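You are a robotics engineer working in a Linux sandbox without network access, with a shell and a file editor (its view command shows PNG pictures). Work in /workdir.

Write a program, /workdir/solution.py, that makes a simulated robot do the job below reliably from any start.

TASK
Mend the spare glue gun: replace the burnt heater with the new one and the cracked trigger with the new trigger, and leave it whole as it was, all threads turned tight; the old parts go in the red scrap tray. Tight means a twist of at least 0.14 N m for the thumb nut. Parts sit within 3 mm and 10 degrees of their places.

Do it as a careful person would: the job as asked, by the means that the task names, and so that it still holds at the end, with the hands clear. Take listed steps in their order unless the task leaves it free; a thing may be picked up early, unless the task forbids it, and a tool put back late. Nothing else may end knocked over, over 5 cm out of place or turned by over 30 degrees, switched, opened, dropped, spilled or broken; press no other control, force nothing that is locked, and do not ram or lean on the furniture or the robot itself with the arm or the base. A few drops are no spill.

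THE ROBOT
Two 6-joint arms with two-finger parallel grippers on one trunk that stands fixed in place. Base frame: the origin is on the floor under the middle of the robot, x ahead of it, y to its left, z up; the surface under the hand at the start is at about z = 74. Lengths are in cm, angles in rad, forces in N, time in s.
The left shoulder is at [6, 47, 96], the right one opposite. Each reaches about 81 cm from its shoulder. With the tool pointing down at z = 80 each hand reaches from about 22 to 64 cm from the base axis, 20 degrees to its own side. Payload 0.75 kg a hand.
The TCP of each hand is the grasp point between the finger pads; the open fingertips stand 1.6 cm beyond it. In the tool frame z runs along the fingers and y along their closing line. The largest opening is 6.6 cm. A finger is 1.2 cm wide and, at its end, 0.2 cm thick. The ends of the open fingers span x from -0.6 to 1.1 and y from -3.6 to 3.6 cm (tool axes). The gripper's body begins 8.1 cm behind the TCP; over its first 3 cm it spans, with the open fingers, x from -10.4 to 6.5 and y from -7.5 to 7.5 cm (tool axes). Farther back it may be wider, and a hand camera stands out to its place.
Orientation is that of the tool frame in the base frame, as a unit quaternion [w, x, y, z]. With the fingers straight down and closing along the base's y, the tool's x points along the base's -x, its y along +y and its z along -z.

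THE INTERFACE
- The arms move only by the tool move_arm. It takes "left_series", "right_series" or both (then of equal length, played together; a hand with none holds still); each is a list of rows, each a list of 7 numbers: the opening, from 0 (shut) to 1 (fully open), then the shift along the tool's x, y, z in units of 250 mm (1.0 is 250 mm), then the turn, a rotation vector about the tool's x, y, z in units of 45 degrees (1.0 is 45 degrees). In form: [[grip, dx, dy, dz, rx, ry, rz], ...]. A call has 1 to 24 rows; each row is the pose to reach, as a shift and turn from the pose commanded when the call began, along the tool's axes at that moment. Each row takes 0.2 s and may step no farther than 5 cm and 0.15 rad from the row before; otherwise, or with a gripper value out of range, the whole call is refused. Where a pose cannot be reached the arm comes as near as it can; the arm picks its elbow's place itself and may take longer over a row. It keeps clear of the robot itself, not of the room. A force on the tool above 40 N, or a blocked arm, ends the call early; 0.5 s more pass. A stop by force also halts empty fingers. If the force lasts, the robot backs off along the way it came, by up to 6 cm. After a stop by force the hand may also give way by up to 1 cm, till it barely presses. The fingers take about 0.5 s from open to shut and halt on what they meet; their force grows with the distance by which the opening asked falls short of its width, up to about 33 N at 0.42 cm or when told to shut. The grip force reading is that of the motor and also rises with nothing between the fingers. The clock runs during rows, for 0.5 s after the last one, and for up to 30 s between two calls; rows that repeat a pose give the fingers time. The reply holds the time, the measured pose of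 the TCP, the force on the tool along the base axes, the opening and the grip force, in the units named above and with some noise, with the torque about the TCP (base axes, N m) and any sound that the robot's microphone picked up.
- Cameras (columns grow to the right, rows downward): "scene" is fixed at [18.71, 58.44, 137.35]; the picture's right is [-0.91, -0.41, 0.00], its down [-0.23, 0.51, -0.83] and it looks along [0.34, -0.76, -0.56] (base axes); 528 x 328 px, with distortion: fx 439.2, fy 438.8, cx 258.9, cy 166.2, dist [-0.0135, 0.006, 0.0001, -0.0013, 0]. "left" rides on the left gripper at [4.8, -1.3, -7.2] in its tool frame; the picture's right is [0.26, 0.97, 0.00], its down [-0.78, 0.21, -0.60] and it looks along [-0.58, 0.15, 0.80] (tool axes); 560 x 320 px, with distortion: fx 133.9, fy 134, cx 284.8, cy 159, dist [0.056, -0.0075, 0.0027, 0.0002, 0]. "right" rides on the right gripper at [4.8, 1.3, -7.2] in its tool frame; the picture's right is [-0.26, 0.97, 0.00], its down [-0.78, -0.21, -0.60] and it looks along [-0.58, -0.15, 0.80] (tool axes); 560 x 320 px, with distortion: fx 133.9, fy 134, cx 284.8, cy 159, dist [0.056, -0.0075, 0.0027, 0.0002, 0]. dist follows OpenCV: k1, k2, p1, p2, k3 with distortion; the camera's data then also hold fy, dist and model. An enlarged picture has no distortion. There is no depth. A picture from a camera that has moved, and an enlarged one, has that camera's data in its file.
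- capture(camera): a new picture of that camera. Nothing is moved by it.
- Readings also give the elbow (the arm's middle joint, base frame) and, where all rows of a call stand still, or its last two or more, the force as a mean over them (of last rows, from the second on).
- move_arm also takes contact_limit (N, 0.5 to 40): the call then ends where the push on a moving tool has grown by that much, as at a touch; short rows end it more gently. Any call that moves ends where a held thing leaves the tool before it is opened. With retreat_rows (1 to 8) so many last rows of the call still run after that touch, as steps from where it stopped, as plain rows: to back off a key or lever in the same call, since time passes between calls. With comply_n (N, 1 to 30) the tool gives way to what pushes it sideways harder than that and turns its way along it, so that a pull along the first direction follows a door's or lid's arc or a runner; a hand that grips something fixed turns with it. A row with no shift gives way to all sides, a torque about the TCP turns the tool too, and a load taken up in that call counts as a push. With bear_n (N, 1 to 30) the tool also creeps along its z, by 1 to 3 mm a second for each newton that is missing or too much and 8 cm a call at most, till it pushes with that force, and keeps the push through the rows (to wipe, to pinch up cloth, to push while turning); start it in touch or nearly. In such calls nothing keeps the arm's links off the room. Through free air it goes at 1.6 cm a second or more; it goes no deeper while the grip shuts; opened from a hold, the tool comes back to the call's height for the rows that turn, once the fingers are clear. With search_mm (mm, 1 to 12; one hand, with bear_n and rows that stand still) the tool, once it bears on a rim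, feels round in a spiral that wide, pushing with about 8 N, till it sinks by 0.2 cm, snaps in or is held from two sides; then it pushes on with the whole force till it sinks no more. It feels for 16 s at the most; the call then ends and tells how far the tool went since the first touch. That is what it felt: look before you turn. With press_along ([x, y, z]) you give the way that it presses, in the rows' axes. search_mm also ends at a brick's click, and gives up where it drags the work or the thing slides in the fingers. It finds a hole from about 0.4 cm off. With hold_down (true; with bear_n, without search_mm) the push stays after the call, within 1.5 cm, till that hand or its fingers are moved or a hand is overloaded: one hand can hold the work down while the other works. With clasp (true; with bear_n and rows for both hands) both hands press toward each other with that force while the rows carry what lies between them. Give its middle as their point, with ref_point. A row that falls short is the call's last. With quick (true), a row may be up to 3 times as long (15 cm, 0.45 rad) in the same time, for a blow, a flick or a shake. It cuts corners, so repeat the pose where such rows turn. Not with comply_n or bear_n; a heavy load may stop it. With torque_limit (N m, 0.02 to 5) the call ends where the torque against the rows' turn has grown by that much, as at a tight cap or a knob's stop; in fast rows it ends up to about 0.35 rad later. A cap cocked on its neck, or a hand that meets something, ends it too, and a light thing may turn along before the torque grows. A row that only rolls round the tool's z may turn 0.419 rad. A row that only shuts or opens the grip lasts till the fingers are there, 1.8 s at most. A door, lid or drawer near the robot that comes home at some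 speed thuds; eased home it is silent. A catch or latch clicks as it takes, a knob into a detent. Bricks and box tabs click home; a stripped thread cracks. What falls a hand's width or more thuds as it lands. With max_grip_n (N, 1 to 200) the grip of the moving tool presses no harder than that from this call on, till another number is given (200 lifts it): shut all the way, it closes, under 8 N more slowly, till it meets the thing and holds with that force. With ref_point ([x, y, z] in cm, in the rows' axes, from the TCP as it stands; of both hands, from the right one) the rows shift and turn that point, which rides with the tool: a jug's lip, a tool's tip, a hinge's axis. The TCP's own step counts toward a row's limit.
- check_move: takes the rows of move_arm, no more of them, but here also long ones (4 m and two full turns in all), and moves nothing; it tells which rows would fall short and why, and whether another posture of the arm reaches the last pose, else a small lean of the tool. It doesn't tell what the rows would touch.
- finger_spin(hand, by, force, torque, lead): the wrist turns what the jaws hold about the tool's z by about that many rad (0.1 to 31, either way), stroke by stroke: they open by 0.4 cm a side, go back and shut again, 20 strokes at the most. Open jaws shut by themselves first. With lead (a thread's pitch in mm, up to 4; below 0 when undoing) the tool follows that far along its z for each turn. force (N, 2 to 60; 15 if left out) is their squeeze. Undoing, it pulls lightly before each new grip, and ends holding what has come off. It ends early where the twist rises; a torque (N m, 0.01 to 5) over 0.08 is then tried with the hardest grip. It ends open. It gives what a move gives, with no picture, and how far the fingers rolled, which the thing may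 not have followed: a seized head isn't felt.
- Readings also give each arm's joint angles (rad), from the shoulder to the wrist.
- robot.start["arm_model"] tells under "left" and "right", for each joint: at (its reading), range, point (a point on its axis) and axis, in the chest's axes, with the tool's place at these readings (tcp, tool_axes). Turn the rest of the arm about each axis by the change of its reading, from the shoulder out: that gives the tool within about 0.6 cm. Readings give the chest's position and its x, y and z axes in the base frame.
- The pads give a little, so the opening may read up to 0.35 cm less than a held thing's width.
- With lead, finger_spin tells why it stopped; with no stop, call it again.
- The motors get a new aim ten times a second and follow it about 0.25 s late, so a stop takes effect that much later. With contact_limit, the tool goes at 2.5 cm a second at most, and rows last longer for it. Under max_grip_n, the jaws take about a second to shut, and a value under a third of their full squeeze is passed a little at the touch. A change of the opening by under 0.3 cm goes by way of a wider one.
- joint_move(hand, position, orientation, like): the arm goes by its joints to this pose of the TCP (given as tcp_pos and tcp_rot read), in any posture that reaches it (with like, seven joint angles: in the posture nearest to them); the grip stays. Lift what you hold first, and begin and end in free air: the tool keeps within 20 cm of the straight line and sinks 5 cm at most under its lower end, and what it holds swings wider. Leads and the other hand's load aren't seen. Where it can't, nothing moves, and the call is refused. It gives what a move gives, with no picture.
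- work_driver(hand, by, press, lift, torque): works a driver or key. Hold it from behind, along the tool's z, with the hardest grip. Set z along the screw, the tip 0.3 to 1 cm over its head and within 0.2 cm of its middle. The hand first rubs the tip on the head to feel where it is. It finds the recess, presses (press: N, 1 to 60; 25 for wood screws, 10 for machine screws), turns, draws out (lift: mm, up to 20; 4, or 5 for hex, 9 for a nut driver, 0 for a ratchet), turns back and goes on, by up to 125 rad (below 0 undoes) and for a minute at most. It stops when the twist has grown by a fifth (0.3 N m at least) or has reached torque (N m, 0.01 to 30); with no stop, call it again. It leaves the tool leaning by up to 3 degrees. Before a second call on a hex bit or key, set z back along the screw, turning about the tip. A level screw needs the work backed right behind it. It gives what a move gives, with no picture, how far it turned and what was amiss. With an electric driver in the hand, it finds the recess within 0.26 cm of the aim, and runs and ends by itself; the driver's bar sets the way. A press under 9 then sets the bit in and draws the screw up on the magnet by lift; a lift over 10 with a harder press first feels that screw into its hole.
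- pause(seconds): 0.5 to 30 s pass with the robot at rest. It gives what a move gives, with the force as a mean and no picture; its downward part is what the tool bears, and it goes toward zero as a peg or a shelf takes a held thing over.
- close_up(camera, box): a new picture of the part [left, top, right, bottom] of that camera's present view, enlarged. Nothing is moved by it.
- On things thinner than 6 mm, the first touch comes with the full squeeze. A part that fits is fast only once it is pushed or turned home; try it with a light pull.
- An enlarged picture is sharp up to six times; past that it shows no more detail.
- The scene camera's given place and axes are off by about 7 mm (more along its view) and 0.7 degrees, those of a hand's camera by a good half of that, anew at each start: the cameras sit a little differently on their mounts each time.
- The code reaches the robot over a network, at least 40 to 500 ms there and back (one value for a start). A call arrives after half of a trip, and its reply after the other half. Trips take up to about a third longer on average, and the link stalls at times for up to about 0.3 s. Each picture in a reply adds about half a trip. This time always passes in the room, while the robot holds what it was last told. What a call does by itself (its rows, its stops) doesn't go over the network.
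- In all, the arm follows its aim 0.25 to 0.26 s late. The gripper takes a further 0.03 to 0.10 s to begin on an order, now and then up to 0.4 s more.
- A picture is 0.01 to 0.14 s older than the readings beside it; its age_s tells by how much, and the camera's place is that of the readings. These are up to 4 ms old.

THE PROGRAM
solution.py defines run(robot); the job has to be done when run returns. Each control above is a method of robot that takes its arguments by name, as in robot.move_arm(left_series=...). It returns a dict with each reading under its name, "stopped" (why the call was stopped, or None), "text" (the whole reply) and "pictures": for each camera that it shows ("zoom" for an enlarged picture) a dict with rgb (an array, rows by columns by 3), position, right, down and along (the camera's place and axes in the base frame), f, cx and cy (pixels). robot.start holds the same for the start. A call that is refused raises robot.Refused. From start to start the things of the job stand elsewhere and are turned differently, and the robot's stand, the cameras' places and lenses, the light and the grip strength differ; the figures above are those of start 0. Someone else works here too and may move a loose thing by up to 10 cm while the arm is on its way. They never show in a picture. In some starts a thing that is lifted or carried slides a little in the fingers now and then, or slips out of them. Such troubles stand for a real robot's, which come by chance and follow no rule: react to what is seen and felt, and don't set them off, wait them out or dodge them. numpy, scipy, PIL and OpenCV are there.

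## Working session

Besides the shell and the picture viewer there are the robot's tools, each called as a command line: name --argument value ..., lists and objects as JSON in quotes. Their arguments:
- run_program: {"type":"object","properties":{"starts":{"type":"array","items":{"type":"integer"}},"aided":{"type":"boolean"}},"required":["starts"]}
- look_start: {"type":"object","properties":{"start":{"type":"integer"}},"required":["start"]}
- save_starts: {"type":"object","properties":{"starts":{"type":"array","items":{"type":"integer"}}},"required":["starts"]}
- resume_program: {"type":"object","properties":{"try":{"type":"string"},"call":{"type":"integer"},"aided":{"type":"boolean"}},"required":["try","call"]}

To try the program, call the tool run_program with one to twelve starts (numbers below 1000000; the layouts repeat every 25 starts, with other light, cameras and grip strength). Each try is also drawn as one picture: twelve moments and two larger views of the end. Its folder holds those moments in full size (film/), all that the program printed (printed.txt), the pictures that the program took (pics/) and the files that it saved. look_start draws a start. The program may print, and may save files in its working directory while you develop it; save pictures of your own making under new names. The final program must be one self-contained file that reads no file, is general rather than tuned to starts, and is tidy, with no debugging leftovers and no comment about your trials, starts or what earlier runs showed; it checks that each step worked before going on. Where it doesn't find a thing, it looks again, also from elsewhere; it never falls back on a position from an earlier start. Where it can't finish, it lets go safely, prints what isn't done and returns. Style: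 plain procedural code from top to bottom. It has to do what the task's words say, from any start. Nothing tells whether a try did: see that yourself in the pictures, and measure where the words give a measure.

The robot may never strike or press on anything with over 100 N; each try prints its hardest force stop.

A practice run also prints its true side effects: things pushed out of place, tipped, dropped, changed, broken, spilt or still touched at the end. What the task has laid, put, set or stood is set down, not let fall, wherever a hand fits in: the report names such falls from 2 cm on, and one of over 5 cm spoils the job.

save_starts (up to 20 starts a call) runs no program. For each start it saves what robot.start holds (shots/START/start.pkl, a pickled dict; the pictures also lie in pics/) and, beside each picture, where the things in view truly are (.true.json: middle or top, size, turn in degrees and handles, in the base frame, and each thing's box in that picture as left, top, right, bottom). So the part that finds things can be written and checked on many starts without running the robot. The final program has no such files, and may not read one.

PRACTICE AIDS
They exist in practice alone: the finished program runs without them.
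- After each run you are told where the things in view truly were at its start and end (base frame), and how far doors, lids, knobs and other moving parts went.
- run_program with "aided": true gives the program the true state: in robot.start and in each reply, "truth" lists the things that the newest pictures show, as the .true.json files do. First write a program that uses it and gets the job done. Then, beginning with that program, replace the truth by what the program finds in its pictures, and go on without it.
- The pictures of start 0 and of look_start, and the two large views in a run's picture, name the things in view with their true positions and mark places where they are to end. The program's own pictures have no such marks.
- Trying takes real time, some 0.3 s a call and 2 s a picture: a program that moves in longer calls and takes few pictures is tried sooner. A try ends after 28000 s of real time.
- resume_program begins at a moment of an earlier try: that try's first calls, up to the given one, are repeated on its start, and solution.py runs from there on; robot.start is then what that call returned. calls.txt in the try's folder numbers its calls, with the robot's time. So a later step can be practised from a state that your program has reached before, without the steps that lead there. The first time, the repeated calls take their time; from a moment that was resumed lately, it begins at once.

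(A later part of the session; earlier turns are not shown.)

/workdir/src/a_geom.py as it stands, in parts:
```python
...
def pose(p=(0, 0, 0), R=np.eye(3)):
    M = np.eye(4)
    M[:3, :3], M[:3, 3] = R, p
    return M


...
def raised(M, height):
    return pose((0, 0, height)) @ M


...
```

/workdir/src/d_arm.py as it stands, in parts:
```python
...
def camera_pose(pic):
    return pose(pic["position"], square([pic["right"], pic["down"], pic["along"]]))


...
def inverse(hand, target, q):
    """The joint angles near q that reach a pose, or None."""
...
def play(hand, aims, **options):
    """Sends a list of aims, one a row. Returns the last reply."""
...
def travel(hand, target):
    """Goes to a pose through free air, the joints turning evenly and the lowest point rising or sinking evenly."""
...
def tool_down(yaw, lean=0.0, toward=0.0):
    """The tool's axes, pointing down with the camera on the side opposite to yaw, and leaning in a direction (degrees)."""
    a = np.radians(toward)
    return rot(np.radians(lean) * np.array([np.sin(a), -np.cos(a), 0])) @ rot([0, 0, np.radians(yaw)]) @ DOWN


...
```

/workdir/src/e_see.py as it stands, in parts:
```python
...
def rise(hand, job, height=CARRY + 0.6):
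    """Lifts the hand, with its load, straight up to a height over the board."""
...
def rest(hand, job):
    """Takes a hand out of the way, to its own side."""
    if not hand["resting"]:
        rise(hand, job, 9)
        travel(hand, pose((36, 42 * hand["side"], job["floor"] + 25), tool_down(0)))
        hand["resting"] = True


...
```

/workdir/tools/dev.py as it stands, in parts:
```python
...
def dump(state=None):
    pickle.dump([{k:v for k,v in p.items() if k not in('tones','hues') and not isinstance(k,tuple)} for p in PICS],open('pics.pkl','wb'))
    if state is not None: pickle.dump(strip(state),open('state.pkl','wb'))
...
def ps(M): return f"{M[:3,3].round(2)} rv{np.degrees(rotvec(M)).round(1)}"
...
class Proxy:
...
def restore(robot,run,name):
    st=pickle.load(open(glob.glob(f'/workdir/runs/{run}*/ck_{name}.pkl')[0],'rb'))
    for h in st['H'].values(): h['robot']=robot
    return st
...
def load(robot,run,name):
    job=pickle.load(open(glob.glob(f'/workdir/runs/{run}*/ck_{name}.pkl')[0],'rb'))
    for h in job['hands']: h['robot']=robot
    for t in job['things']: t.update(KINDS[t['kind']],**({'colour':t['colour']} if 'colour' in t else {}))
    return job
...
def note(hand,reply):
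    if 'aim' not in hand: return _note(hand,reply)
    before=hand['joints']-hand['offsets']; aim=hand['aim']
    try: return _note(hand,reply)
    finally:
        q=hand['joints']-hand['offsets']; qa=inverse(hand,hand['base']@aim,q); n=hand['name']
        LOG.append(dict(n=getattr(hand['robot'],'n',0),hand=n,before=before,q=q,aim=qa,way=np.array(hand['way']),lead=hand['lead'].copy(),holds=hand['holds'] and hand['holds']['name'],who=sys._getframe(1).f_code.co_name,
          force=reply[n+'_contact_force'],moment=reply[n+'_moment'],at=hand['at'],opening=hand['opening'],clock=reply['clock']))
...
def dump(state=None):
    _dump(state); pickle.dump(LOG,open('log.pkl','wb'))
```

```bash
cd /workdir && python3 -c "
import pickle,numpy as np
np.set_printoptions(linewidth=220,precision=1,suppress=True)
L=pickle.load(open('runs/020_start0/log.pkl','rb'))
for l in L[:110]:
    if l['aim'] is None: continue
    print(l['n'],l['who'][:6].ljust(6),(l['holds'] or '')[:5].ljust(5),'mv',((l['q']-l['before'])*1000).round(0).astype(int).tolist(),'way',l['way'].round(1).tolist(),'lead',((l['aim']-l['q'])*1000).round(1).tolist(),'q',l['q'][1:3].round(2).tolist(),'z',round(l['at'][2,3],2),'F',l['force'])
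" | cut -c1-260
```

```text
154 play         mv [-695, 57, -38, 2, -9, -691] way [0.0, 0.0, 0.0, 0.0, 0.0, 0.0] lead [-1.5, -2.5, -14.8, -2.7, -3.2, -3.9] q [-0.16, 1.95] z 100.03 F [-2.4, 0.8, 0.1]
155 play         mv [-146, 562, -1389, 7, 1158, -7] way [0.0, 0.0, 0.0, 0.0, 0.0, 0.0] lead [-5.0, -13.6, 27.5, 3.5, -18.4, -6.6] q [0.8, 0.72] z 93.85 F [-4.5, -6.4, -1.5]
157 play         mv [-299, -615, 1020, 9, -313, -3] way [-1.0, 1.0, -1.0, 1.0, 1.0, -1.0] lead [1.0, -18.0, -0.9, -8.0, 6.2, 2.8] q [0.18, 1.75] z 93.62 F [3.1, 3.4, 0.0]
159 play         mv [45, 293, -342, -4, 67, 529] way [-1.0, -1.0, 1.0, 0.0, -1.0, -0.0] lead [4.2, 4.8, -7.9, -4.9, 1.7, 2.7] q [0.48, 1.41] z 90.45 F [-3.9, -2.1, -0.6]
161 play         mv [16, 18, -35, -3, 19, -1038] way [1.0, 1.0, -1.0, -1.0, 1.0, 1.0] lead [1.7, 9.7, -8.2, -3.1, -1.2, -4.7] q [0.49, 1.37] z 90.57 F [-3.9, -2.1, -1.5]
163 play         mv [-401, 192, -100, 11, -83, 1031] way [1.0, 1.0, -1.0, -1.0, 1.0, 1.0] lead [2.6, 3.4, -4.2, -11.4, -11.0, 4.0] q [0.68, 1.28] z 83.77 F [-4.1, -0.9, 0.3]
165 play         mv [65, -105, 188, 0, -94, -1041] way [-1.0, 1.0, -1.0, -0.0, -1.0, -1.0] lead [0.9, -24.3, 3.7, -15.5, -0.3, 7.6] q [0.58, 1.47] z 83.87 F [4.5, 1.3, -1.6]
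167 play         mv [150, 159, -610, -9, 456, 533] way [1.0, -1.0, 1.0, -1.0, -1.0, 1.0] lead [-1.3, 7.6, -14.0, -9.1, 2.3, 0.8] q [0.74, 0.86] z 93.12 F [-6.9, -3.5, -1.5]
169 play         mv [277, 58, -56, -1, -372, -7] way [1.0, 1.0, -1.0, -1.0, 1.0, 1.0] lead [6.1, -9.5, 22.0, -9.8, -20.7, 6.6] q [0.8, 0.8] z 93.01 F [-0.6, -0.2, 1.7]
171 play         mv [298, -362, 559, -11, 174, 12] way [1.0, 1.0, 0.0, -1.0, -1.0, -0.0] lead [-1.2, -17.9, 8.3, 1.2, -5.1, -1.1] q [0.43, 1.37] z 93.73 F [2.0, 5.0, -0.3]
173 play         mv [-3, 331, -242, 8, -86, 522] way [1.0, -1.0, 1.0, -1.0, 1.0, 1.0] lead [1.1, 6.4, -1.1, 0.8, -8.4, 2.4] q [0.76, 1.13] z 83.94 F [-3.1, -3.9, 0.9]
175 play         mv [14, 11, -17, 0, 14, -1041] way [-1.0, 1.0, -1.0, 1.0, -1.0, 1.0] lead [2.1, 6.5, -1.4, -1.8, -5.2, -2.6] q [0.77, 1.12] z 83.83 F [-3.6, -5.1, 0.2]
177 play         mv [-11, -260, 483, -4, -226, 1038] way [1.0, 1.0, -1.0, -0.0, 1.0, 1.0] lead [0.5, -32.0, 21.8, 3.1, -9.8, 1.4] q [0.51, 1.61] z 83.68 F [2.4, 3.8, -1.2]
179 play         mv [-90, 49, -81, 8, 37, -1049] way [-1.0, -1.0, 1.0, 0.0, -1.0, -1.0] lead [9.0, 8.3, -11.5, -0.9, 5.8, 4.2] q [0.55, 1.53] z 83.52 F [-2.9, -3.5, -0.3]
181 play         mv [98, -63, 100, -12, -42, 1064] way [-1.0, 1.0, -1.0, 1.0, 1.0, -1.0] lead [-1.9, -16.8, 2.4, 4.8, -4.0, -4.5] q [0.49, 1.63] z 83.82 F [2.6, 3.9, -1.9]
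183 play         mv [-3, 11, -13, 4, 9, -1048] way [1.0, -1.0, 1.0, -1.0, -1.0, 1.0] lead [-1.2, 5.7, -0.8, 5.0, -4.5, -5.1] q [0.5, 1.62] z 83.62 F [-2.6, -2.9, 1.1]
185 play         mv [-152, 293, -460, -93, 65, 1234] way [-1.0, 1.0, -1.0, 1.0, 1.0, -1.0] lead [1.4, 5.2, -10.5, -2.5, 2.9, -5.9] q [0.79, 1.16] z 81.51 F [-2.9, -4.2, 0.5]
186 aim_jo       mv [1, 26, 4, -1, -19, -3] way [1.0, 1.0, 0.0, -0.0, -1.0, -0.0] lead [2.0, -6.9, -2.9, -0.2, -4.3, 0.9] q [0.82, 1.17] z 79.99 F [0.7, -0.2, 1.2]
188 aim_jo       mv [0, 1, 7, 1, -8, 19] way [0.0, -0.0, 1.0, -1.0, -1.0, 1.0] lead [1.4, -16.2, 7.0, -6.0, -13.2, 5.8] q [0.82, 1.17] z 79.75 F [2.4, 1.5, 0.5]
189 aim_jo       mv [0, 0, 6, -8, -20, 4] way [0.0, -0.0, -0.0, -1.0, -1.0, 1.0] lead [1.4, -16.3, -5.9, -0.3, 2.1, 4.4] q [0.82, 1.18] z 79.62 F [1.3, 2.3, -0.2]
190 aim_jo       mv [1, 0, 7, 3, -6, 2] way [0.0, 0.8, -0.0, 0.8, -0.8, 0.0] lead [0.6, -4.5, -6.1, -0.8, 3.6, -1.0] q [0.82, 1.19] z 79.46 F [1.0, 1.0, 1.3]
191 aim_jo       mv [0, 24, -1, 0, -3, 1] way [0.0, 1.0, -0.0, 1.0, -1.0, 0.0] lead [0.7, -6.9, -7.3, 2.8, -5.2, 1.2] q [0.84, 1.19] z 78.18 F [-0.5, -1.2, 1.9]
192 aim_jo       mv [-1, 0, 8, 2, -4, -1] way [0.0, 0.0, 0.0, 0.0, 0.0, 0.0] lead [1.8, -15.4, -7.6, -1.4, 2.9, 1.7] q [0.84, 1.19] z 77.96 F [1.8, 3.4, 1.0]
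193 play         mv [5, 1, -3, -2, 6, 0] way [0.0, 0.0, 0.0, 0.0, 0.0, 0.0] lead [-3.6, -16.5, -4.8, 0.2, -3.3, 1.8] q [0.84, 1.19] z 77.97 F [1.5, 1.6, 0.9]
194 aim_jo cover mv [1, -1, 1, -2, 1, 4] way [0.0, -0.8, -0.0, 0.0, 0.8, -0.0] lead [0.2, -25.3, -0.7, 2.0, -0.5, -3.1] q [0.84, 1.19] z 77.98 F [1.1, 0.6, -1.6]
195 aim_jo cover mv [-1, 0, -1, 2, 2, -2] way [0.0, -1.0, -0.0, 0.0, 1.0, -0.0] lead [1.0, -33.8, -0.7, 0.5, 4.4, -2.2] q [0.84, 1.19] z 78.01 F [3.7, 5.0, -4.8]
196 aim_jo cover mv [0, 0, 0, 0, 0, 0] way [-0.0, -1.0, -1.0, 0.0, 1.0, -1.0] lead [1.0, -42.1, -8.9, 1.1, 14.1, -6.8] q [0.84, 1.19] z 78.03 F [6.0, 6.3, -6.0]
197 aim_jo cover mv [1, -7, 0, 0, 4, -2] way [-0.0, -1.0, -1.0, 1.0, 1.0, -1.0] lead [0.4, -43.5, -11.0, 3.8, 20.5, -6.1] q [0.83, 1.19] z 78.4 F [7.7, 7.7, -8.1]
198 aim_jo cover mv [-1, -6, -4, 1, 10, -2] way [-1.0, -1.0, -1.0, 1.0, 1.0, -1.0] lead [0.3, -45.4, -9.4, 3.8, 20.9, -5.7] q [0.83, 1.19] z 78.84 F [7.5, 8.0, -7.3]
199 aim_jo cover mv [0, -11, 0, 0, 8, 1] way [-0.0, -1.0, -1.0, 1.0, 1.0, -1.0] lead [1.4, -42.3, -12.4, 4.2, 23.4, -7.9] q [0.82, 1.19] z 79.43 F [8.0, 7.2, -7.9]
200 aim_jo cover mv [3, -7, -5, 3, 27, -13] way [0.0, -1.0, -1.0, 1.0, 1.0, -1.0] lead [-1.9, -43.0, -10.7, 1.5, 7.2, 4.4] q [0.81, 1.18] z 79.91 F [2.7, 3.3, -4.1]
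201 aim_jo cover mv [0, -6, -4, -1, 20, 4] way [-1.0, -1.0, -1.0, -0.0, 1.0, 1.0] lead [-3.1, -44.0, -9.2, 0.7, -3.5, 6.6] q [0.8, 1.18] z 80.32 F [-0.6, 0.1, -3.3]
202 aim_jo cover mv [-1, -10, -5, 4, 26, 0] way [0.0, -1.0, -1.0, 0.0, 1.0, -0.0] lead [1.2, -45.1, -10.9, -2.7, -0.7, -0.8] q [0.79, 1.17] z 80.99 F [2.1, 1.0, -4.2]
203 play   cover mv [261, 247, -457, 34, 169, -291] way [0.0, -1.0, -1.0, 0.0, 1.0, -0.0] lead [1.7, -25.8, -3.8, -1.8, -1.8, 3.6] q [1.04, 0.72] z 80.24 F [-4.2, -8.4, -1.0]
205 aim_jo cover mv [29, -67, 221, -121, -263, 97] way [1.0, -1.0, 1.0, -1.0, -1.0, 1.0] lead [4.2, -22.9, 6.7, -7.5, -9.2, 6.0] q [0.97, 0.95] z 78.25 F [0.9, 3.9, 5.4]
206 aim_jo cover mv [2, -2, 5, -6, -7, 4] way [0.8, 0.8, 0.0, -0.8, -0.8, 0.0] lead [1.1, -8.6, -5.7, 1.3, -0.3, -1.9] q [0.97, 0.95] z 78.26 F [-1.0, -1.7, 5.3]
207 aim_jo cover mv [1, 4, -5, -4, -10, -3] way [1.0, 1.0, 0.0, -1.0, -1.0, 0.0] lead [3.2, 21.7, -0.8, -1.7, -6.2, 3.5] q [0.97, 0.95] z 78.23 F [-4.5, -8.8, 18.7]
208 play         mv [-1, 19, 2, -2, -8, 4] way [1.0, 1.0, 0.0, -1.0, -1.0, 0.0] lead [4.6, 2.2, -2.5, 0.5, 2.0, -0.9] q [0.99, 0.95] z 77.03 F [-0.7, -2.4, 10.8]
209 aim_jo       mv [0, -1, 0, 0, 4, 1] way [0.0, -0.8, -0.8, 0.8, 0.8, -0.8] lead [0.9, -31.4, -6.7, -0.2, -6.1, -1.9] q [0.99, 0.95] z 77.07 F [-0.5, -2.6, -1.0]
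210 aim_jo       mv [0, -39, -4, 8, 41, -14] way [0.0, -1.0, -1.0, 1.0, 1.0, -1.0] lead [1.3, -39.5, -11.8, -1.8, 3.6, 0.1] q [0.95, 0.94] z 79.35 F [0.6, 2.1, -2.2]
212 play         mv [0, 2, -6, 0, 4, -1] way [0.0, -1.0, -1.0, 1.0, 1.0, -1.0] lead [1.3, -37.9, -13.3, -2.0, 3.8, 2.7] q [0.95, 0.95] z 79.4 F [0.2, 1.6, -1.4]
213 aim_jo       mv [0, -35, -12, 4, 50, -6] way [0.0, -1.0, -1.0, 1.0, 1.0, -1.0] lead [0.9, -40.6, -15.4, 0.4, 5.9, -5.6] q [0.91, 0.93] z 81.73 F [-0.1, 0.6, -2.4]
214 play         mv [-45, -123, -16, 178, -49, 15] way [0.0, -1.0, -1.0, 1.0, 1.0, -1.0] lead [1.4, -32.9, -27.9, 5.1, 4.3, 1.2] q [0.79, 0.92] z 89.86 F [-0.1, 1.0, -1.6]
216 play         mv [48, 13, -28, 0, 20, -1046] way [-1.0, -1.0, -1.0, 1.0, -1.0, 1.0] lead [0.3, -13.1, -8.6, 2.8, -0.2, -6.0] q [0.8, 0.89] z 89.89 F [-2.4, -6.1, -0.6]
218 play         mv [-33, 258, -266, -56, 258, -2193] way [1.0, 1.0, -1.0, 1.0, 1.0, -1.0] lead [0.3, -11.7, -6.3, -6.6, 0.9, -1.7] q [1.06, 0.64] z 81.66 F [-1.2, -1.9, 1.4]
219 aim_jo       mv [1, 4, 26, -6, -24, 3] way [1.0, 1.0, 1.0, -1.0, -1.0, 0.0] lead [3.2, -7.3, -2.1, -1.0, -1.7, 1.0] q [1.06, 0.66] z 80.68 F [1.2, 0.9, 2.1]
221 aim_jo       mv [4, 6, 15, -3, -23, 6] way [1.0, 1.0, 1.0, 0.0, -1.0, 1.0] lead [1.1, -10.8, 5.4, 2.9, -9.7, 3.4] q [1.07, 0.67] z 79.82 F [0.6, 0.1, 1.7]
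222 aim_jo       mv [-2, 13, 16, 6, -35, -4] way [-1.0, 1.0, 1.0, 1.0, -1.0, 0.0] lead [-1.1, -8.7, 1.1, -1.1, -4.7, 4.3] q [1.09, 0.68] z 78.58 F [0.2, 1.0, 1.1]
223 aim_jo       mv [-1, -1, 4, -3, -3, 2] way [0.0, 0.0, 0.0, 0.0, 0.0, 0.0] lead [1.6, -23.3, -9.2, 2.7, 0.9, -2.4] q [1.09, 0.69] z 78.51 F [0.5, -0.3, -0.6]
224 play         mv [1, 1, 12, 1, -9, 0] way [0.0, 0.0, 0.0, 0.0, 0.0, 0.0] lead [1.0, -24.7, -20.9, 1.4, 9.9, -2.4] q [1.09, 0.7] z 78.07 F [-0.2, -0.7, -0.1]
225 aim_jo cover mv [0, -1, -4, -1, 7, 1] way [0.0, -0.8, -0.8, 0.0, 0.8, -0.8] lead [0.6, -34.5, -7.5, 1.0, -5.6, -3.9] q [1.09, 0.7] z 78.26 F [-1.3, -2.9, -1.5]
226 aim_jo cover mv [-1, -34, -25, 4, 65, -10] way [0.0, -1.0, -1.0, 0.0, 1.0, -1.0] lead [1.2, -45.2, -10.3, -1.8, -1.4, 1.2] q [1.05, 0.67] z 80.99 F [-0.9, 1.1, -3.0]
227 aim_jo cover mv [1, -7, 0, -1, 0, 0] way [0.0, -1.0, -1.0, 0.0, 1.0, -0.0] lead [-0.2, -39.1, -16.0, 1.3, 8.3, 1.2] q [1.05, 0.67] z 81.44 F [3.9, 5.5, -3.7]
228 play   cover mv [3, -50, 110, -2, -48, 23] way [0.0, -1.0, -1.0, 0.0, 1.0, -0.0] lead [1.9, -49.4, 14.4, 0.5, -16.4, 5.8] q [1.0, 0.78] z 81.08 F [4.6, 8.0, -2.3]
230 aim_jo cover mv [2, 18, 30, -1, -91, 2] way [-1.0, 1.0, 1.0, -0.0, -1.0, 0.0] lead [-4.5, 21.6, 6.9, -0.2, -3.1, 0.5] q [1.02, 0.8] z 79.27 F [-1.3, -1.5, 17.7]
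231 aim_jo cover mv [-1, 24, -3, 1, -17, 1] way [-1.0, 1.0, 0.0, -0.0, -1.0, -0.0] lead [-5.4, 16.3, 1.5, -1.9, 5.4, 0.6] q [1.04, 0.8] z 77.94 F [-0.2, 1.4, 12.2]
232 play         mv [-5, -1, 2, -1, 0, 2] way [-1.0, 1.0, 0.0, -0.0, -1.0, -0.0] lead [-0.9, 17.1, -0.6, -0.6, 5.3, -1.7] q [1.04, 0.8] z 77.92 F [-2.3, -5.8, 15.2]
233 aim_jo       mv [0, 0, -1, 0, 1, 0] way [0.0, -0.8, -0.8, 0.0, 0.8, -0.0] lead [-0.8, -35.8, -10.7, -0.4, 3.3, 2.3] q [1.04, 0.8] z 77.96 F [1.4, 3.2, -0.4]
234 aim_jo       mv [0, -20, -6, 0, 32, 0] way [0.0, -1.0, -1.0, 0.0, 1.0, -0.0] lead [-0.9, -42.0, -14.0, -0.1, 2.3, 0.7] q [1.02, 0.8] z 79.28 F [0.3, 0.2, -1.9]
236 play         mv [2, -5, 7, 0, -4, 3] way [0.0, -1.0, -1.0, 0.0, 1.0, -0.0] lead [-0.2, -42.5, -10.6, -3.3, -0.6, 2.5] q [1.02, 0.79] z 79.34 F [1.1, 2.5, -2.8]
237 aim_jo       mv [1, -30, -22, -3, 52, 0] way [0.0, -1.0, -1.0, 0.0, 1.0, -0.0] lead [-1.9, -42.1, -12.5, 3.2, 3.1, -1.0] q [0.99, 0.77] z 81.75 F [0.4, 1.0, -1.7]
238 play         mv [-8, -184, 120, 59, -166, 3228] way [0.0, -1.0, -1.0, 0.0, 1.0, -0.0] lead [-1.8, -48.4, 17.5, 1.1, -16.1, -4.5] q [0.81, 0.89] z 89.83 F [3.2, 7.5, -0.5]
240 play         mv [52, -14, 11, -7, -5, -1046] way [-1.0, -1.0, 1.0, 1.0, -1.0, -1.0] lead [1.1, -32.6, -21.6, 1.8, 3.6, -4.7] q [0.79, 0.91] z 90.23 F [0.7, 1.0, -2.3]
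242 play         mv [-68, 278, -292, 61, 311, -2223] way [1.0, -1.0, -1.0, -1.0, 1.0, -1.0] lead [-2.6, -9.6, -7.9, 1.0, -1.0, -9.3] q [1.06, 0.63] z 81.61 F [-1.7, -5.3, -0.6]
243 aim_jo       mv [0, -9, -16, 0, 25, -9] way [0.0, -1.0, -1.0, -0.0, 1.0, -1.0] lead [-0.2, -46.4, -6.1, -1.6, -4.0, -0.3] q [1.05, 0.61] z 82.63 F [0.0, 0.3, -1.7]
245 aim_jo       mv [2, -32, 97, -9, -87, -6] way [1.0, -1.0, 1.0, -1.0, -1.0, -1.0] lead [1.4, -42.4, 0.0, -0.6, -4.1, -1.8] q [1.03, 0.7] z 81.66 F [5.2, 8.7, -1.1]
246 aim_jo       mv [1, 0, 1, -3, -4, 1] way [0.0, 1.0, -1.0, 0.0, 1.0, -0.0] lead [-1.6, -3.3, -21.4, 4.7, 8.5, -0.1] q [1.03, 0.7] z 81.62 F [0.7, 0.6, 0.6]
247 aim_jo       mv [-1, 29, 19, 1, -42, -4] way [-1.0, 1.0, 1.0, 1.0, -1.0, -1.0] lead [-3.0, -5.4, -5.5, 6.3, -1.2, -1.9] q [1.06, 0.72] z 79.36 F [0.2, 0.3, 2.6]
248 aim_jo       mv [0, 3, -11, 0, 13, -1] way [0.0, 0.0, 0.0, 0.0, 0.0, 0.0] lead [-0.8, -26.9, 3.5, 0.9, -13.1, 2.4] q [1.06, 0.71] z 79.47 F [-2.4, -4.9, 0.2]
249 play         mv [-1, -1, 8, 0, -12, 1] way [0.0, 0.0, 0.0, 0.0, 0.0, 0.0] lead [0.2, -25.8, -4.2, 0.5, -0.9, 1.6] q [1.06, 0.71] z 79.32 F [3.5, 5.6, 2.9]
250 aim_jo cover mv [0, -3, 2, 2, 0, 0] way [-0.0, -0.8, -0.8, -0.0, 0.8, 0.0] lead [-0.6, -35.6, -17.6, -1.1, 4.4, 2.0] q [1.06, 0.72] z 79.45 F [-0.1, -0.5, -2.4]
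251 aim_jo cover mv [0, -34, -27, -1, 61, 4] way [-0.0, -1.0, -1.0, -0.0, 1.0, 0.0] lead [-0.6, -38.9, -23.0, -0.8, 8.3, 1.2] q [1.02, 0.69] z 82.24 F [0.9, 0.8, -3.0]
252 play   cover mv [35, -24, 86, -108, -67, 67] way [-0.0, -1.0, -1.0, -0.0, 1.0, 0.0] lead [-0.1, -43.9, -4.0, -7.1, -2.5, 5.9] q [1.0, 0.78] z 81.1 F [3.6, 9.1, -2.2]
254 aim_jo cover mv [2, 23, 24, -11, -83, 11] way [-1.0, 1.0, 1.0, -1.0, -1.0, 1.0] lead [-6.3, 19.5, 9.8, -2.3, -6.3, 5.9] q [1.02, 0.8] z 79.15 F [-2.7, -2.8, 18.6]
255 aim_jo cover mv [-4, 24, 8, 0, -23, -5] way [-1.0, 1.0, 1.0, -0.0, -1.0, 0.0] lead [-4.0, 14.1, 9.1, -1.0, 3.7, 8.3] q [1.05, 0.8] z 77.51 F [1.1, 0.4, 13.6]
256 play         mv [-8, 2, 14, 0, -8, 7] way [-1.0, 1.0, 1.0, -0.0, -1.0, 0.0] lead [3.7, 12.2, -5.0, -0.9, 11.3, 1.0] q [1.05, 0.82] z 76.97 F [0.7, 0.4, 12.8]
257 aim_jo       mv [0, 1, -6, 0, 8, 0] way [0.0, -0.8, -0.8, 0.0, 0.8, -0.0] lead [-2.2, -35.2, -11.0, -0.4, -2.5, 1.7] q [1.05, 0.81] z 77.08 F [0.1, -1.2, -1.1]
258 aim_jo       mv [-2, -31, -14, 4, 48, -5] way [0.0, -1.0, -1.0, 0.0, 1.0, -0.0] lead [-0.6, -45.8, -8.8, -3.2, -2.4, 3.1] q [1.02, 0.8] z 79.27 F [0.3, 0.8, -3.7]
260 play         mv [3, -5, 7, -2, -5, 4] way [0.0, -1.0, -1.0, 0.0, 1.0, -0.0] lead [-0.6, -44.8, -8.3, -3.2, -3.9, 3.1] q [1.02, 0.8] z 79.34 F [1.2, 1.5, -0.8]
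261 aim_jo       mv [-1, -35, -13, 1, 45, -1] way [0.0, -1.0, -1.0, 0.0, 1.0, -0.0] lead [-1.4, -39.3, -20.0, 0.3, 7.3, -0.5] q [0.98, 0.78] z 81.74 F [1.3, 0.6, -1.4]
262 play         mv [-5, -193, 141, 62, -195, 3219] way [0.0, -1.0, -1.0, 0.0, 1.0, -0.0] lead [-0.7, -31.5, -16.5, 3.6, 1.7, -3.8] q [0.79, 0.93] z 89.7 F [3.8, 8.1, -0.3]
264 play         mv [47, 18, -15, 2, 6, -1055] way [-1.0, -1.0, 1.0, 1.0, -1.0, -0.0] lead [2.4, -2.1, -31.0, -2.1, 10.2, 2.8] q [0.81, 0.91] z 89.08 F [-3.5, -6.3, 0.3]
266 play         mv [-71, 268, -298, 62, 296, -2241] way [1.0, 1.0, -1.0, -0.0, 1.0, -1.0] lead [-2.0, -15.8, -1.5, 1.6, -3.3, -6.5] q [1.07, 0.62] z 81.29 F [-2.7, -3.2, 0.7]
267 aim_jo       mv [1, -25, 12, 0, 11, -4] way [1.0, -1.0, 1.0, -0.0, 1.0, -1.0] lead [1.9, -41.1, -2.3, -1.0, 3.2, -2.3] q [1.05, 0.63] z 82.43 F [4.4, 8.4, -1.8]
269 aim_jo       mv [4, -9, 33, -12, -42, 4] way [1.0, -1.0, 1.0, -1.0, -1.0, 1.0] lead [4.0, -36.8, 2.8, -6.3, -6.2, 8.5] q [1.04, 0.66] z 82.04 F [3.8, 7.5, 0.1]
270 aim_jo       mv [3, 16, 4, -9, 4, 3] way [1.0, 1.0, 1.0, -1.0, -0.0, 0.0] lead [2.3, -12.0, 1.0, -0.2, -6.4, 2.9] q [1.06, 0.66] z 80.93 F [-0.8, -0.9, 1.2]
271 aim_jo       mv [0, 17, 18, 3, -48, 2] way [-1.0, 1.0, 1.0, 1.0, -1.0, -0.0] lead [-3.8, -12.1, 5.6, 4.7, -9.9, -1.6] q [1.08, 0.68] z 79.42 F [1.1, 1.4, 1.5]
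272 aim_jo       mv [-2, 0, 5, 2, -3, -3] way [0.0, 0.0, 0.0, 0.0, 0.0, 0.0] lead [1.6, -23.6, -13.1, -1.7, 1.9, 5.5] q [1.07, 0.68] z 79.29 F [-1.8, -2.7, 0.0]
273 play         mv [0, 1, -12, -3, 5, 1] way [0.0, 0.0, 0.0, 0.0, 0.0, 0.0] lead [1.6, -24.8, -1.1, 1.2, -3.0, 4.2] q [1.08, 0.67] z 79.58 F [-0.7, -3.1, -0.3]
274 aim_jo cover mv [0, -3, -14, 1, 9, 1] way [-0.0, -0.8, -0.8, -0.0, 0.8, 0.0] lead [-0.3, -34.6, -1.9, -1.4, -6.8, 2.3] q [1.07, 0.66] z 80.15 F [0.6, 1.2, -0.8]
275 aim_jo cover mv [0, -19, -38, 0, 70, 1] way [-0.0, -1.0, -1.0, -0.0, 1.0, 0.0] lead [-0.2, -50.6, -1.0, -2.2, -9.0, 4.9] q [1.05, 0.62] z 82.37 F [-0.2, 0.4, -2.6]
276 play   cover mv [44, -75, 164, -110, -113, 82] way [-0.0, -1.0, -1.0, -0.0, 1.0, 0.0] lead [-3.2, -33.3, -19.1, -4.8, 10.4, 2.0] q [0.98, 0.78] z 81.93 F [3.7, 9.3, -1.0]
278 aim_jo cover mv [-5, 28, 25, -10, -83, 8] way [-1.0, 1.0, 1.0, -1.0, -1.0, 1.0] lead [-3.7, 18.4, 5.4, -4.0, -2.2, 3.0] q [1.01, 0.8] z 79.64 F [-0.4, 0.1, 15.8]
279 aim_jo cover mv [2, 7, 6, -4, -20, -7] way [-0.0, 1.0, 1.0, -1.0, -1.0, -0.0] lead [-2.8, 29.9, 4.8, -0.8, 7.2, 5.7] q [1.02, 0.81] z 79.09 F [-0.1, -0.9, 19.7]
280 play         mv [0, 34, -1, 3, 10, 7] way [-0.0, 1.0, 1.0, -1.0, -1.0, -0.0] lead [-2.8, -4.5, 6.2, -3.8, -2.5, -1.4] q [1.05, 0.81] z 77.01 F [-1.5, -3.1, 4.9]
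281 aim_jo       mv [0, -2, 4, -2, -3, 1] way [0.0, -0.8, -0.8, 0.0, 0.8, -0.0] lead [-1.5, -35.1, -12.4, 0.9, 2.4, -0.2] q [1.05, 0.81] z 77.03 F [0.2, 1.4, -1.3]
282 aim_jo       mv [0, -33, -13, 3, 50, -3] way [0.0, -1.0, -1.0, 0.0, 1.0, -0.0] lead [-1.1, -43.2, -10.1, -0.4, -1.0, -0.3] q [1.02, 0.8] z 79.29 F [0.5, 1.2, -2.6]
284 play         mv [3, -5, 8, -3, -4, 5] way [0.0, -1.0, -1.0, 0.0, 1.0, -0.0] lead [-1.3, -42.0, -10.1, -0.4, -2.2, -0.4] q [1.02, 0.8] z 79.36 F [2.8, 4.4, -1.7]
285 aim_jo       mv [0, -32, -17, 1, 49, -1] way [0.0, -1.0, -1.0, 0.0, 1.0, -0.0] lead [-0.9, -41.4, -13.0, -0.3, 1.4, -2.1] q [0.99, 0.78] z 81.72 F [1.2, 1.2, -2.0]
286 play         mv [-14, -183, 120, 71, -191, 3207] way [0.0, -1.0, -1.0, 0.0, 1.0, -0.0] lead [-2.5, -45.6, 5.8, 1.2, -5.9, 0.1] q [0.8, 0.9] z 89.8 F [3.6, 7.6, 0.4]
288 play         mv [43, -5, -4, -2, 3, -1041] way [-1.0, -1.0, 1.0, 1.0, -1.0, -1.0] lead [1.7, -39.4, -10.4, 0.9, 1.2, -5.8] q [0.8, 0.9] z 90.16 F [2.7, 5.2, -1.3]
290 play         mv [-72, 280, -288, 63, 291, -2243] way [1.0, -1.0, -1.0, 0.0, 1.0, -1.0] lead [-0.1, -11.2, -8.3, -0.8, 3.6, -1.1] q [1.07, 0.62] z 81.29 F [-2.2, -4.9, -0.3]
291 aim_jo       mv [4, -23, -7, -6, 15, 4] way [1.0, -1.0, -1.0, -1.0, 1.0, 0.0] lead [1.3, -37.2, -12.9, -0.4, 7.9, -0.2] q [1.05, 0.61] z 82.86 F [3.7, 7.0, -1.8]
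293 aim_jo       mv [3, -6, 39, -11, -33, 4] way [1.0, -1.0, 1.0, -1.0, -1.0, 1.0] lead [4.4, -38.8, 14.5, -5.1, -14.1, 6.2] q [1.06, 0.63] z 82.04 F [4.3, 6.9, -1.2]
294 aim_jo       mv [4, -5, 28, -8, -16, 4] way [1.0, 0.0, 1.0, -1.0, -1.0, 0.0] lead [2.3, -14.7, -6.3, 0.5, -4.3, -0.5] q [1.05, 0.66] z 81.49 F [-2.7, -8.0, 0.3]
295 aim_jo       mv [1, 2, 8, -1, -9, 0] way [-0.8, 0.8, 0.8, 0.8, -0.8, -0.8] lead [-2.6, -7.3, -7.5, 3.0, 3.2, -1.6] q [1.05, 0.67] z 81.13 F [0.0, 1.6, 1.0]
296 aim_jo       mv [0, 32, 7, 1, -38, -3] way [-1.0, 1.0, 1.0, 1.0, -1.0, -1.0] lead [-4.0, -5.7, -5.8, 7.4, -1.2, -4.1] q [1.08, 0.67] z 79.08 F [0.4, 1.0, 1.7]
297 aim_jo       mv [-2, 4, 5, 3, -6, -5] way [0.0, 0.0, 0.0, 0.0, 0.0, 0.0] lead [1.9, -24.2, -10.2, -3.0, 4.6, 6.6] q [1.09, 0.68] z 78.7 F [2.6, 5.2, -0.5]
298 play         mv [1, -2, -4, -5, 7, 3] way [0.0, 0.0, 0.0, 0.0, 0.0, 0.0] lead [0.9, -22.4, -6.4, 1.8, -2.2, 4.1] q [1.09, 0.67] z 78.91 F [1.9, 4.0, -1.0]
299 aim_jo cover mv [0, 2, -1, 0, 4, 1] way [-0.0, -0.8, -0.8, -0.0, 0.8, 0.0] lead [0.3, -37.3, -10.1, 0.7, -1.3, 1.0] q [1.09, 0.67] z 78.8 F [2.0, 3.4, -2.2]
```

```bash
cd /workdir && sed -n 150,200p runs/020_start0/calls.txt | cut -c1-200; cat runs/020_start0/times.txt | sed -n 28,50p
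```

```text
150 344.6 s move_arm
151 346.1 s move_arm
152 347.1 s move_arm
153 347.1 s move_arm
154 349.6 s move_arm
155 351.9 s move_arm
156 352.0 s close_up
157 354.1 s move_arm
158 354.1 s close_up
159 356.2 s move_arm
160 356.3 s close_up
161 358.4 s move_arm
162 358.4 s close_up
163 362.5 s move_arm
164 362.6 s close_up
165 365.1 s move_arm
166 365.2 s close_up
167 367.6 s move_arm
168 367.6 s close_up
169 369.5 s move_arm
170 369.5 s close_up
171 371.6 s move_arm
172 371.7 s close_up
173 373.8 s move_arm
174 373.9 s close_up
175 376.1 s move_arm
176 376.2 s close_up
177 378.4 s move_arm
178 378.4 s close_up
179 380.2 s move_arm
180 380.3 s close_up
181 382.2 s move_arm
182 382.3 s close_up
183 384.0 s move_arm
184 384.1 s close_up
185 387.8 s move_arm
186 388.6 s joint_move
187 388.7 s close_up
188 389.6 s joint_move
189 390.3 s joint_move
190 391.1 s joint_move
191 391.9 s joint_move
192 392.7 s joint_move
193 394.3 s move_arm
194 395.6 s joint_move
195 396.3 s joint_move
196 397.1 s joint_move
197 397.9 s joint_move
198 398.6 s joint_move
199 399.6 s joint_move
200 400.3 s joint_move
181 move_arm sim 2.0 real 2.1 at 3475 open 6.58
182 close_up sim 0.0 real 1.1 at 3476 open None
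183 move_arm sim 1.8 real 1.9 at 3479 open 6.58
184 close_up sim 0.0 real 1.2 at 3480 open None
185 move_arm sim 3.8 real 4.1 at 3484 open 5.62
186 joint_move sim 0.8 real 1.4 at 3486 open 5.62
187 close_up sim 0.0 real 1.0 at 3487 open None
188 joint_move sim 1.0 real 1.2 at 3488 open 5.62
189 joint_move sim 0.7 real 1.0 at 3489 open 5.62
190 joint_move sim 0.8 real 0.8 at 3490 open 5.62
191 joint_move sim 0.8 real 1.1 at 3491 open 5.62
192 joint_move sim 0.8 real 1.2 at 3492 open 5.62
193 move_arm sim 1.6 real 3.9 at 3496 open 4.29
194 joint_move sim 1.3 real 4.5 at 3501 open 4.24
195 joint_move sim 0.7 real 3.0 at 3504 open 4.24
196 joint_move sim 0.8 real 2.8 at 3507 open 4.24
197 joint_move sim 0.8 real 2.5 at 3509 open 4.29
198 joint_move sim 0.7 real 2.5 at 3512 open 4.29
199 joint_move sim 1.0 real 3.0 at 3515 open 4.24
200 joint_move sim 0.7 real 2.0 at 3517 open 4.24
201 joint_move sim 0.8 real 3.0 at 3520 open 4.25
202 joint_move sim 0.8 real 2.0 at 3522 open 4.25
203 move_arm sim 1.8 real 3.7 at 3525 open 4.25
```

```bash
cd /workdir && cp solution.py tools/sol_020.py && cat > solution.py <<'E'
exec(open('/workdir/tools/dev.py').read())
def run(robot):
    robot=Proxy(robot,153)
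    old=restore(robot,'015_start0','parked0'); L,R=old['H']['left'],old['H']['right']
    for h in (L,R): h.update(lead=LEAD.copy(),way=np.zeros(6),resting=False,holds=None)
    job={'hands':[L,R],'things':[],'overviews':{},'floor':old['gun'][2,3],'squeeze':15}
    rest(L,job); rise(R,job)
    T=pose((44,-3,job['floor']+14),tool_down(30))
    travel(R,T)
    raw=[]
    def rec(tag):
        r=robot.last
        raw.append(dict(tag=tag,aim=R['aim'].copy(),read=R['read'].copy(),angles=R['angles'].copy(),q=R['joints']-R['offsets'],qa=inverse(R,R['aim'],R['angles']),F=r['right_contact_force'],clock=r['clock']))
    def wait(s=0.5): note(R,robot.pause(seconds=s)); rec('pause')
    def jm(aim):
        like=np.insert(inverse(R,aim,R['angles']),2,0); x,y,z,w=Rotation.from_matrix(aim[:3,:3]).as_quat()
        r=robot.joint_move(hand='right',position=aim[:3,3].tolist(),orientation=[w,x,y,z],like=like.tolist()); R['aim']=aim; note(R,r); rec('jm')
    def ma(aims,tag='ma',**k): play(R,aims,**k); rec(tag)
    rec('start')
    for k in range(3): wait()
    wait(3)
    A=R['aim']
    for k in range(5): ma([A])
    for k in range(5): jm(A)
    for k in range(2):
        p=robot.close_up(camera='right',box=[200,100,340,180])['pictures']['zoom']; M=camera_pose(p)@inv(R['given mount']); print('cam',ps(inv(R['read'])@M)); wait()
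    for k in range(10): A=raised(A,-0.4); jm(A); wait()
    for k in range(14): A=raised(A,0.4); jm(A)
    for k in range(14): A=raised(A,-0.4); ma([A,A])
    for k in range(14): A=raised(A,0.4); ma([A,A])
    for k in range(14):
        ma([raised(A,-0.1*j) for j in (1,2,3,4,4)],'slow'); A=raised(A,-0.4)
    for k in range(14): A=raised(A,0.4); ma([A,A],'cl',contact_limit=30)
    pickle.dump(raw,open('raw.pkl','wb'))
E
```

```text
(no output)
```

resume_program --try "015_start0" --call 153

```text
start 0: the program ran to its end; ended at 460 s after 110 calls; force stops 0; side effects: none; picture: runs/021_start0/film.png
truly, at the start (base frame, cm): new heater middle [50.4, -33.0, 76.2], turned -21.0 degrees; new trigger middle [32.3, -2.1, 76.2], turned 169.0 degrees; glue gun cover middle [43.2, -0.7, 77.3], turned -90.0 degrees; thumb nut middle [49.4, -1.5, 78.7], turned -90.0 degrees; thumb nut middle [38.8, -6.2, 78.7], turned -90.0 degrees; burnt heater middle [48.2, 4.4, 76.5], turned -90.0 degrees; cracked trigger middle [43.2, -1.6, 76.4], turned -90.0 degrees; red scrap tray top [43.3, -18.9, 75.6], turned 75.0 degrees; beige project board middle [40.5, 0.0, 75.0], turned -90.0 degrees; glue gun body middle [43.2, -0.8, 77.1], turned -90.0 degrees; red scrap tray middle [43.3, -18.9, 76.4], turned -105.0 degrees; glue gun leaflet middle [70.0, 6.9, 87.3], turned -85.0 degrees
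truly, at the end (base frame, cm): new heater middle [50.4, -33.0, 76.2], turned -21.0 degrees; new trigger middle [32.3, -2.1, 76.2], turned 169.0 degrees; glue gun cover middle [43.2, -0.8, 77.3], turned -90.0 degrees; thumb nut middle [28.4, -9.6, 75.8], turned 37.0 degrees; thumb nut middle [32.4, -9.9, 75.8], turned -45.0 degrees; burnt heater middle [48.2, 4.3, 76.5], turned -90.0 degrees; cracked trigger middle [43.1, -1.7, 76.4], turned -89.0 degrees; red scrap tray top [43.3, -18.9, 75.6], turned 75.0 degrees; glue gun body middle [43.2, -0.8, 77.1], turned -90.0 degrees; beige project board middle [40.5, 0.0, 75.0], turned -90.0 degrees; red scrap tray middle [43.3, -18.9, 76.4], turned -105.0 degrees; glue gun leaflet middle [70.0, 6.9, 87.3], turned -85.0 degrees
cam [ 0.01 -0.05  0.06] rv[-0.  -0.1 -0.1]
cam [ 0.02 -0.05  0.06] rv[-0.  -0.1 -0.1]
```

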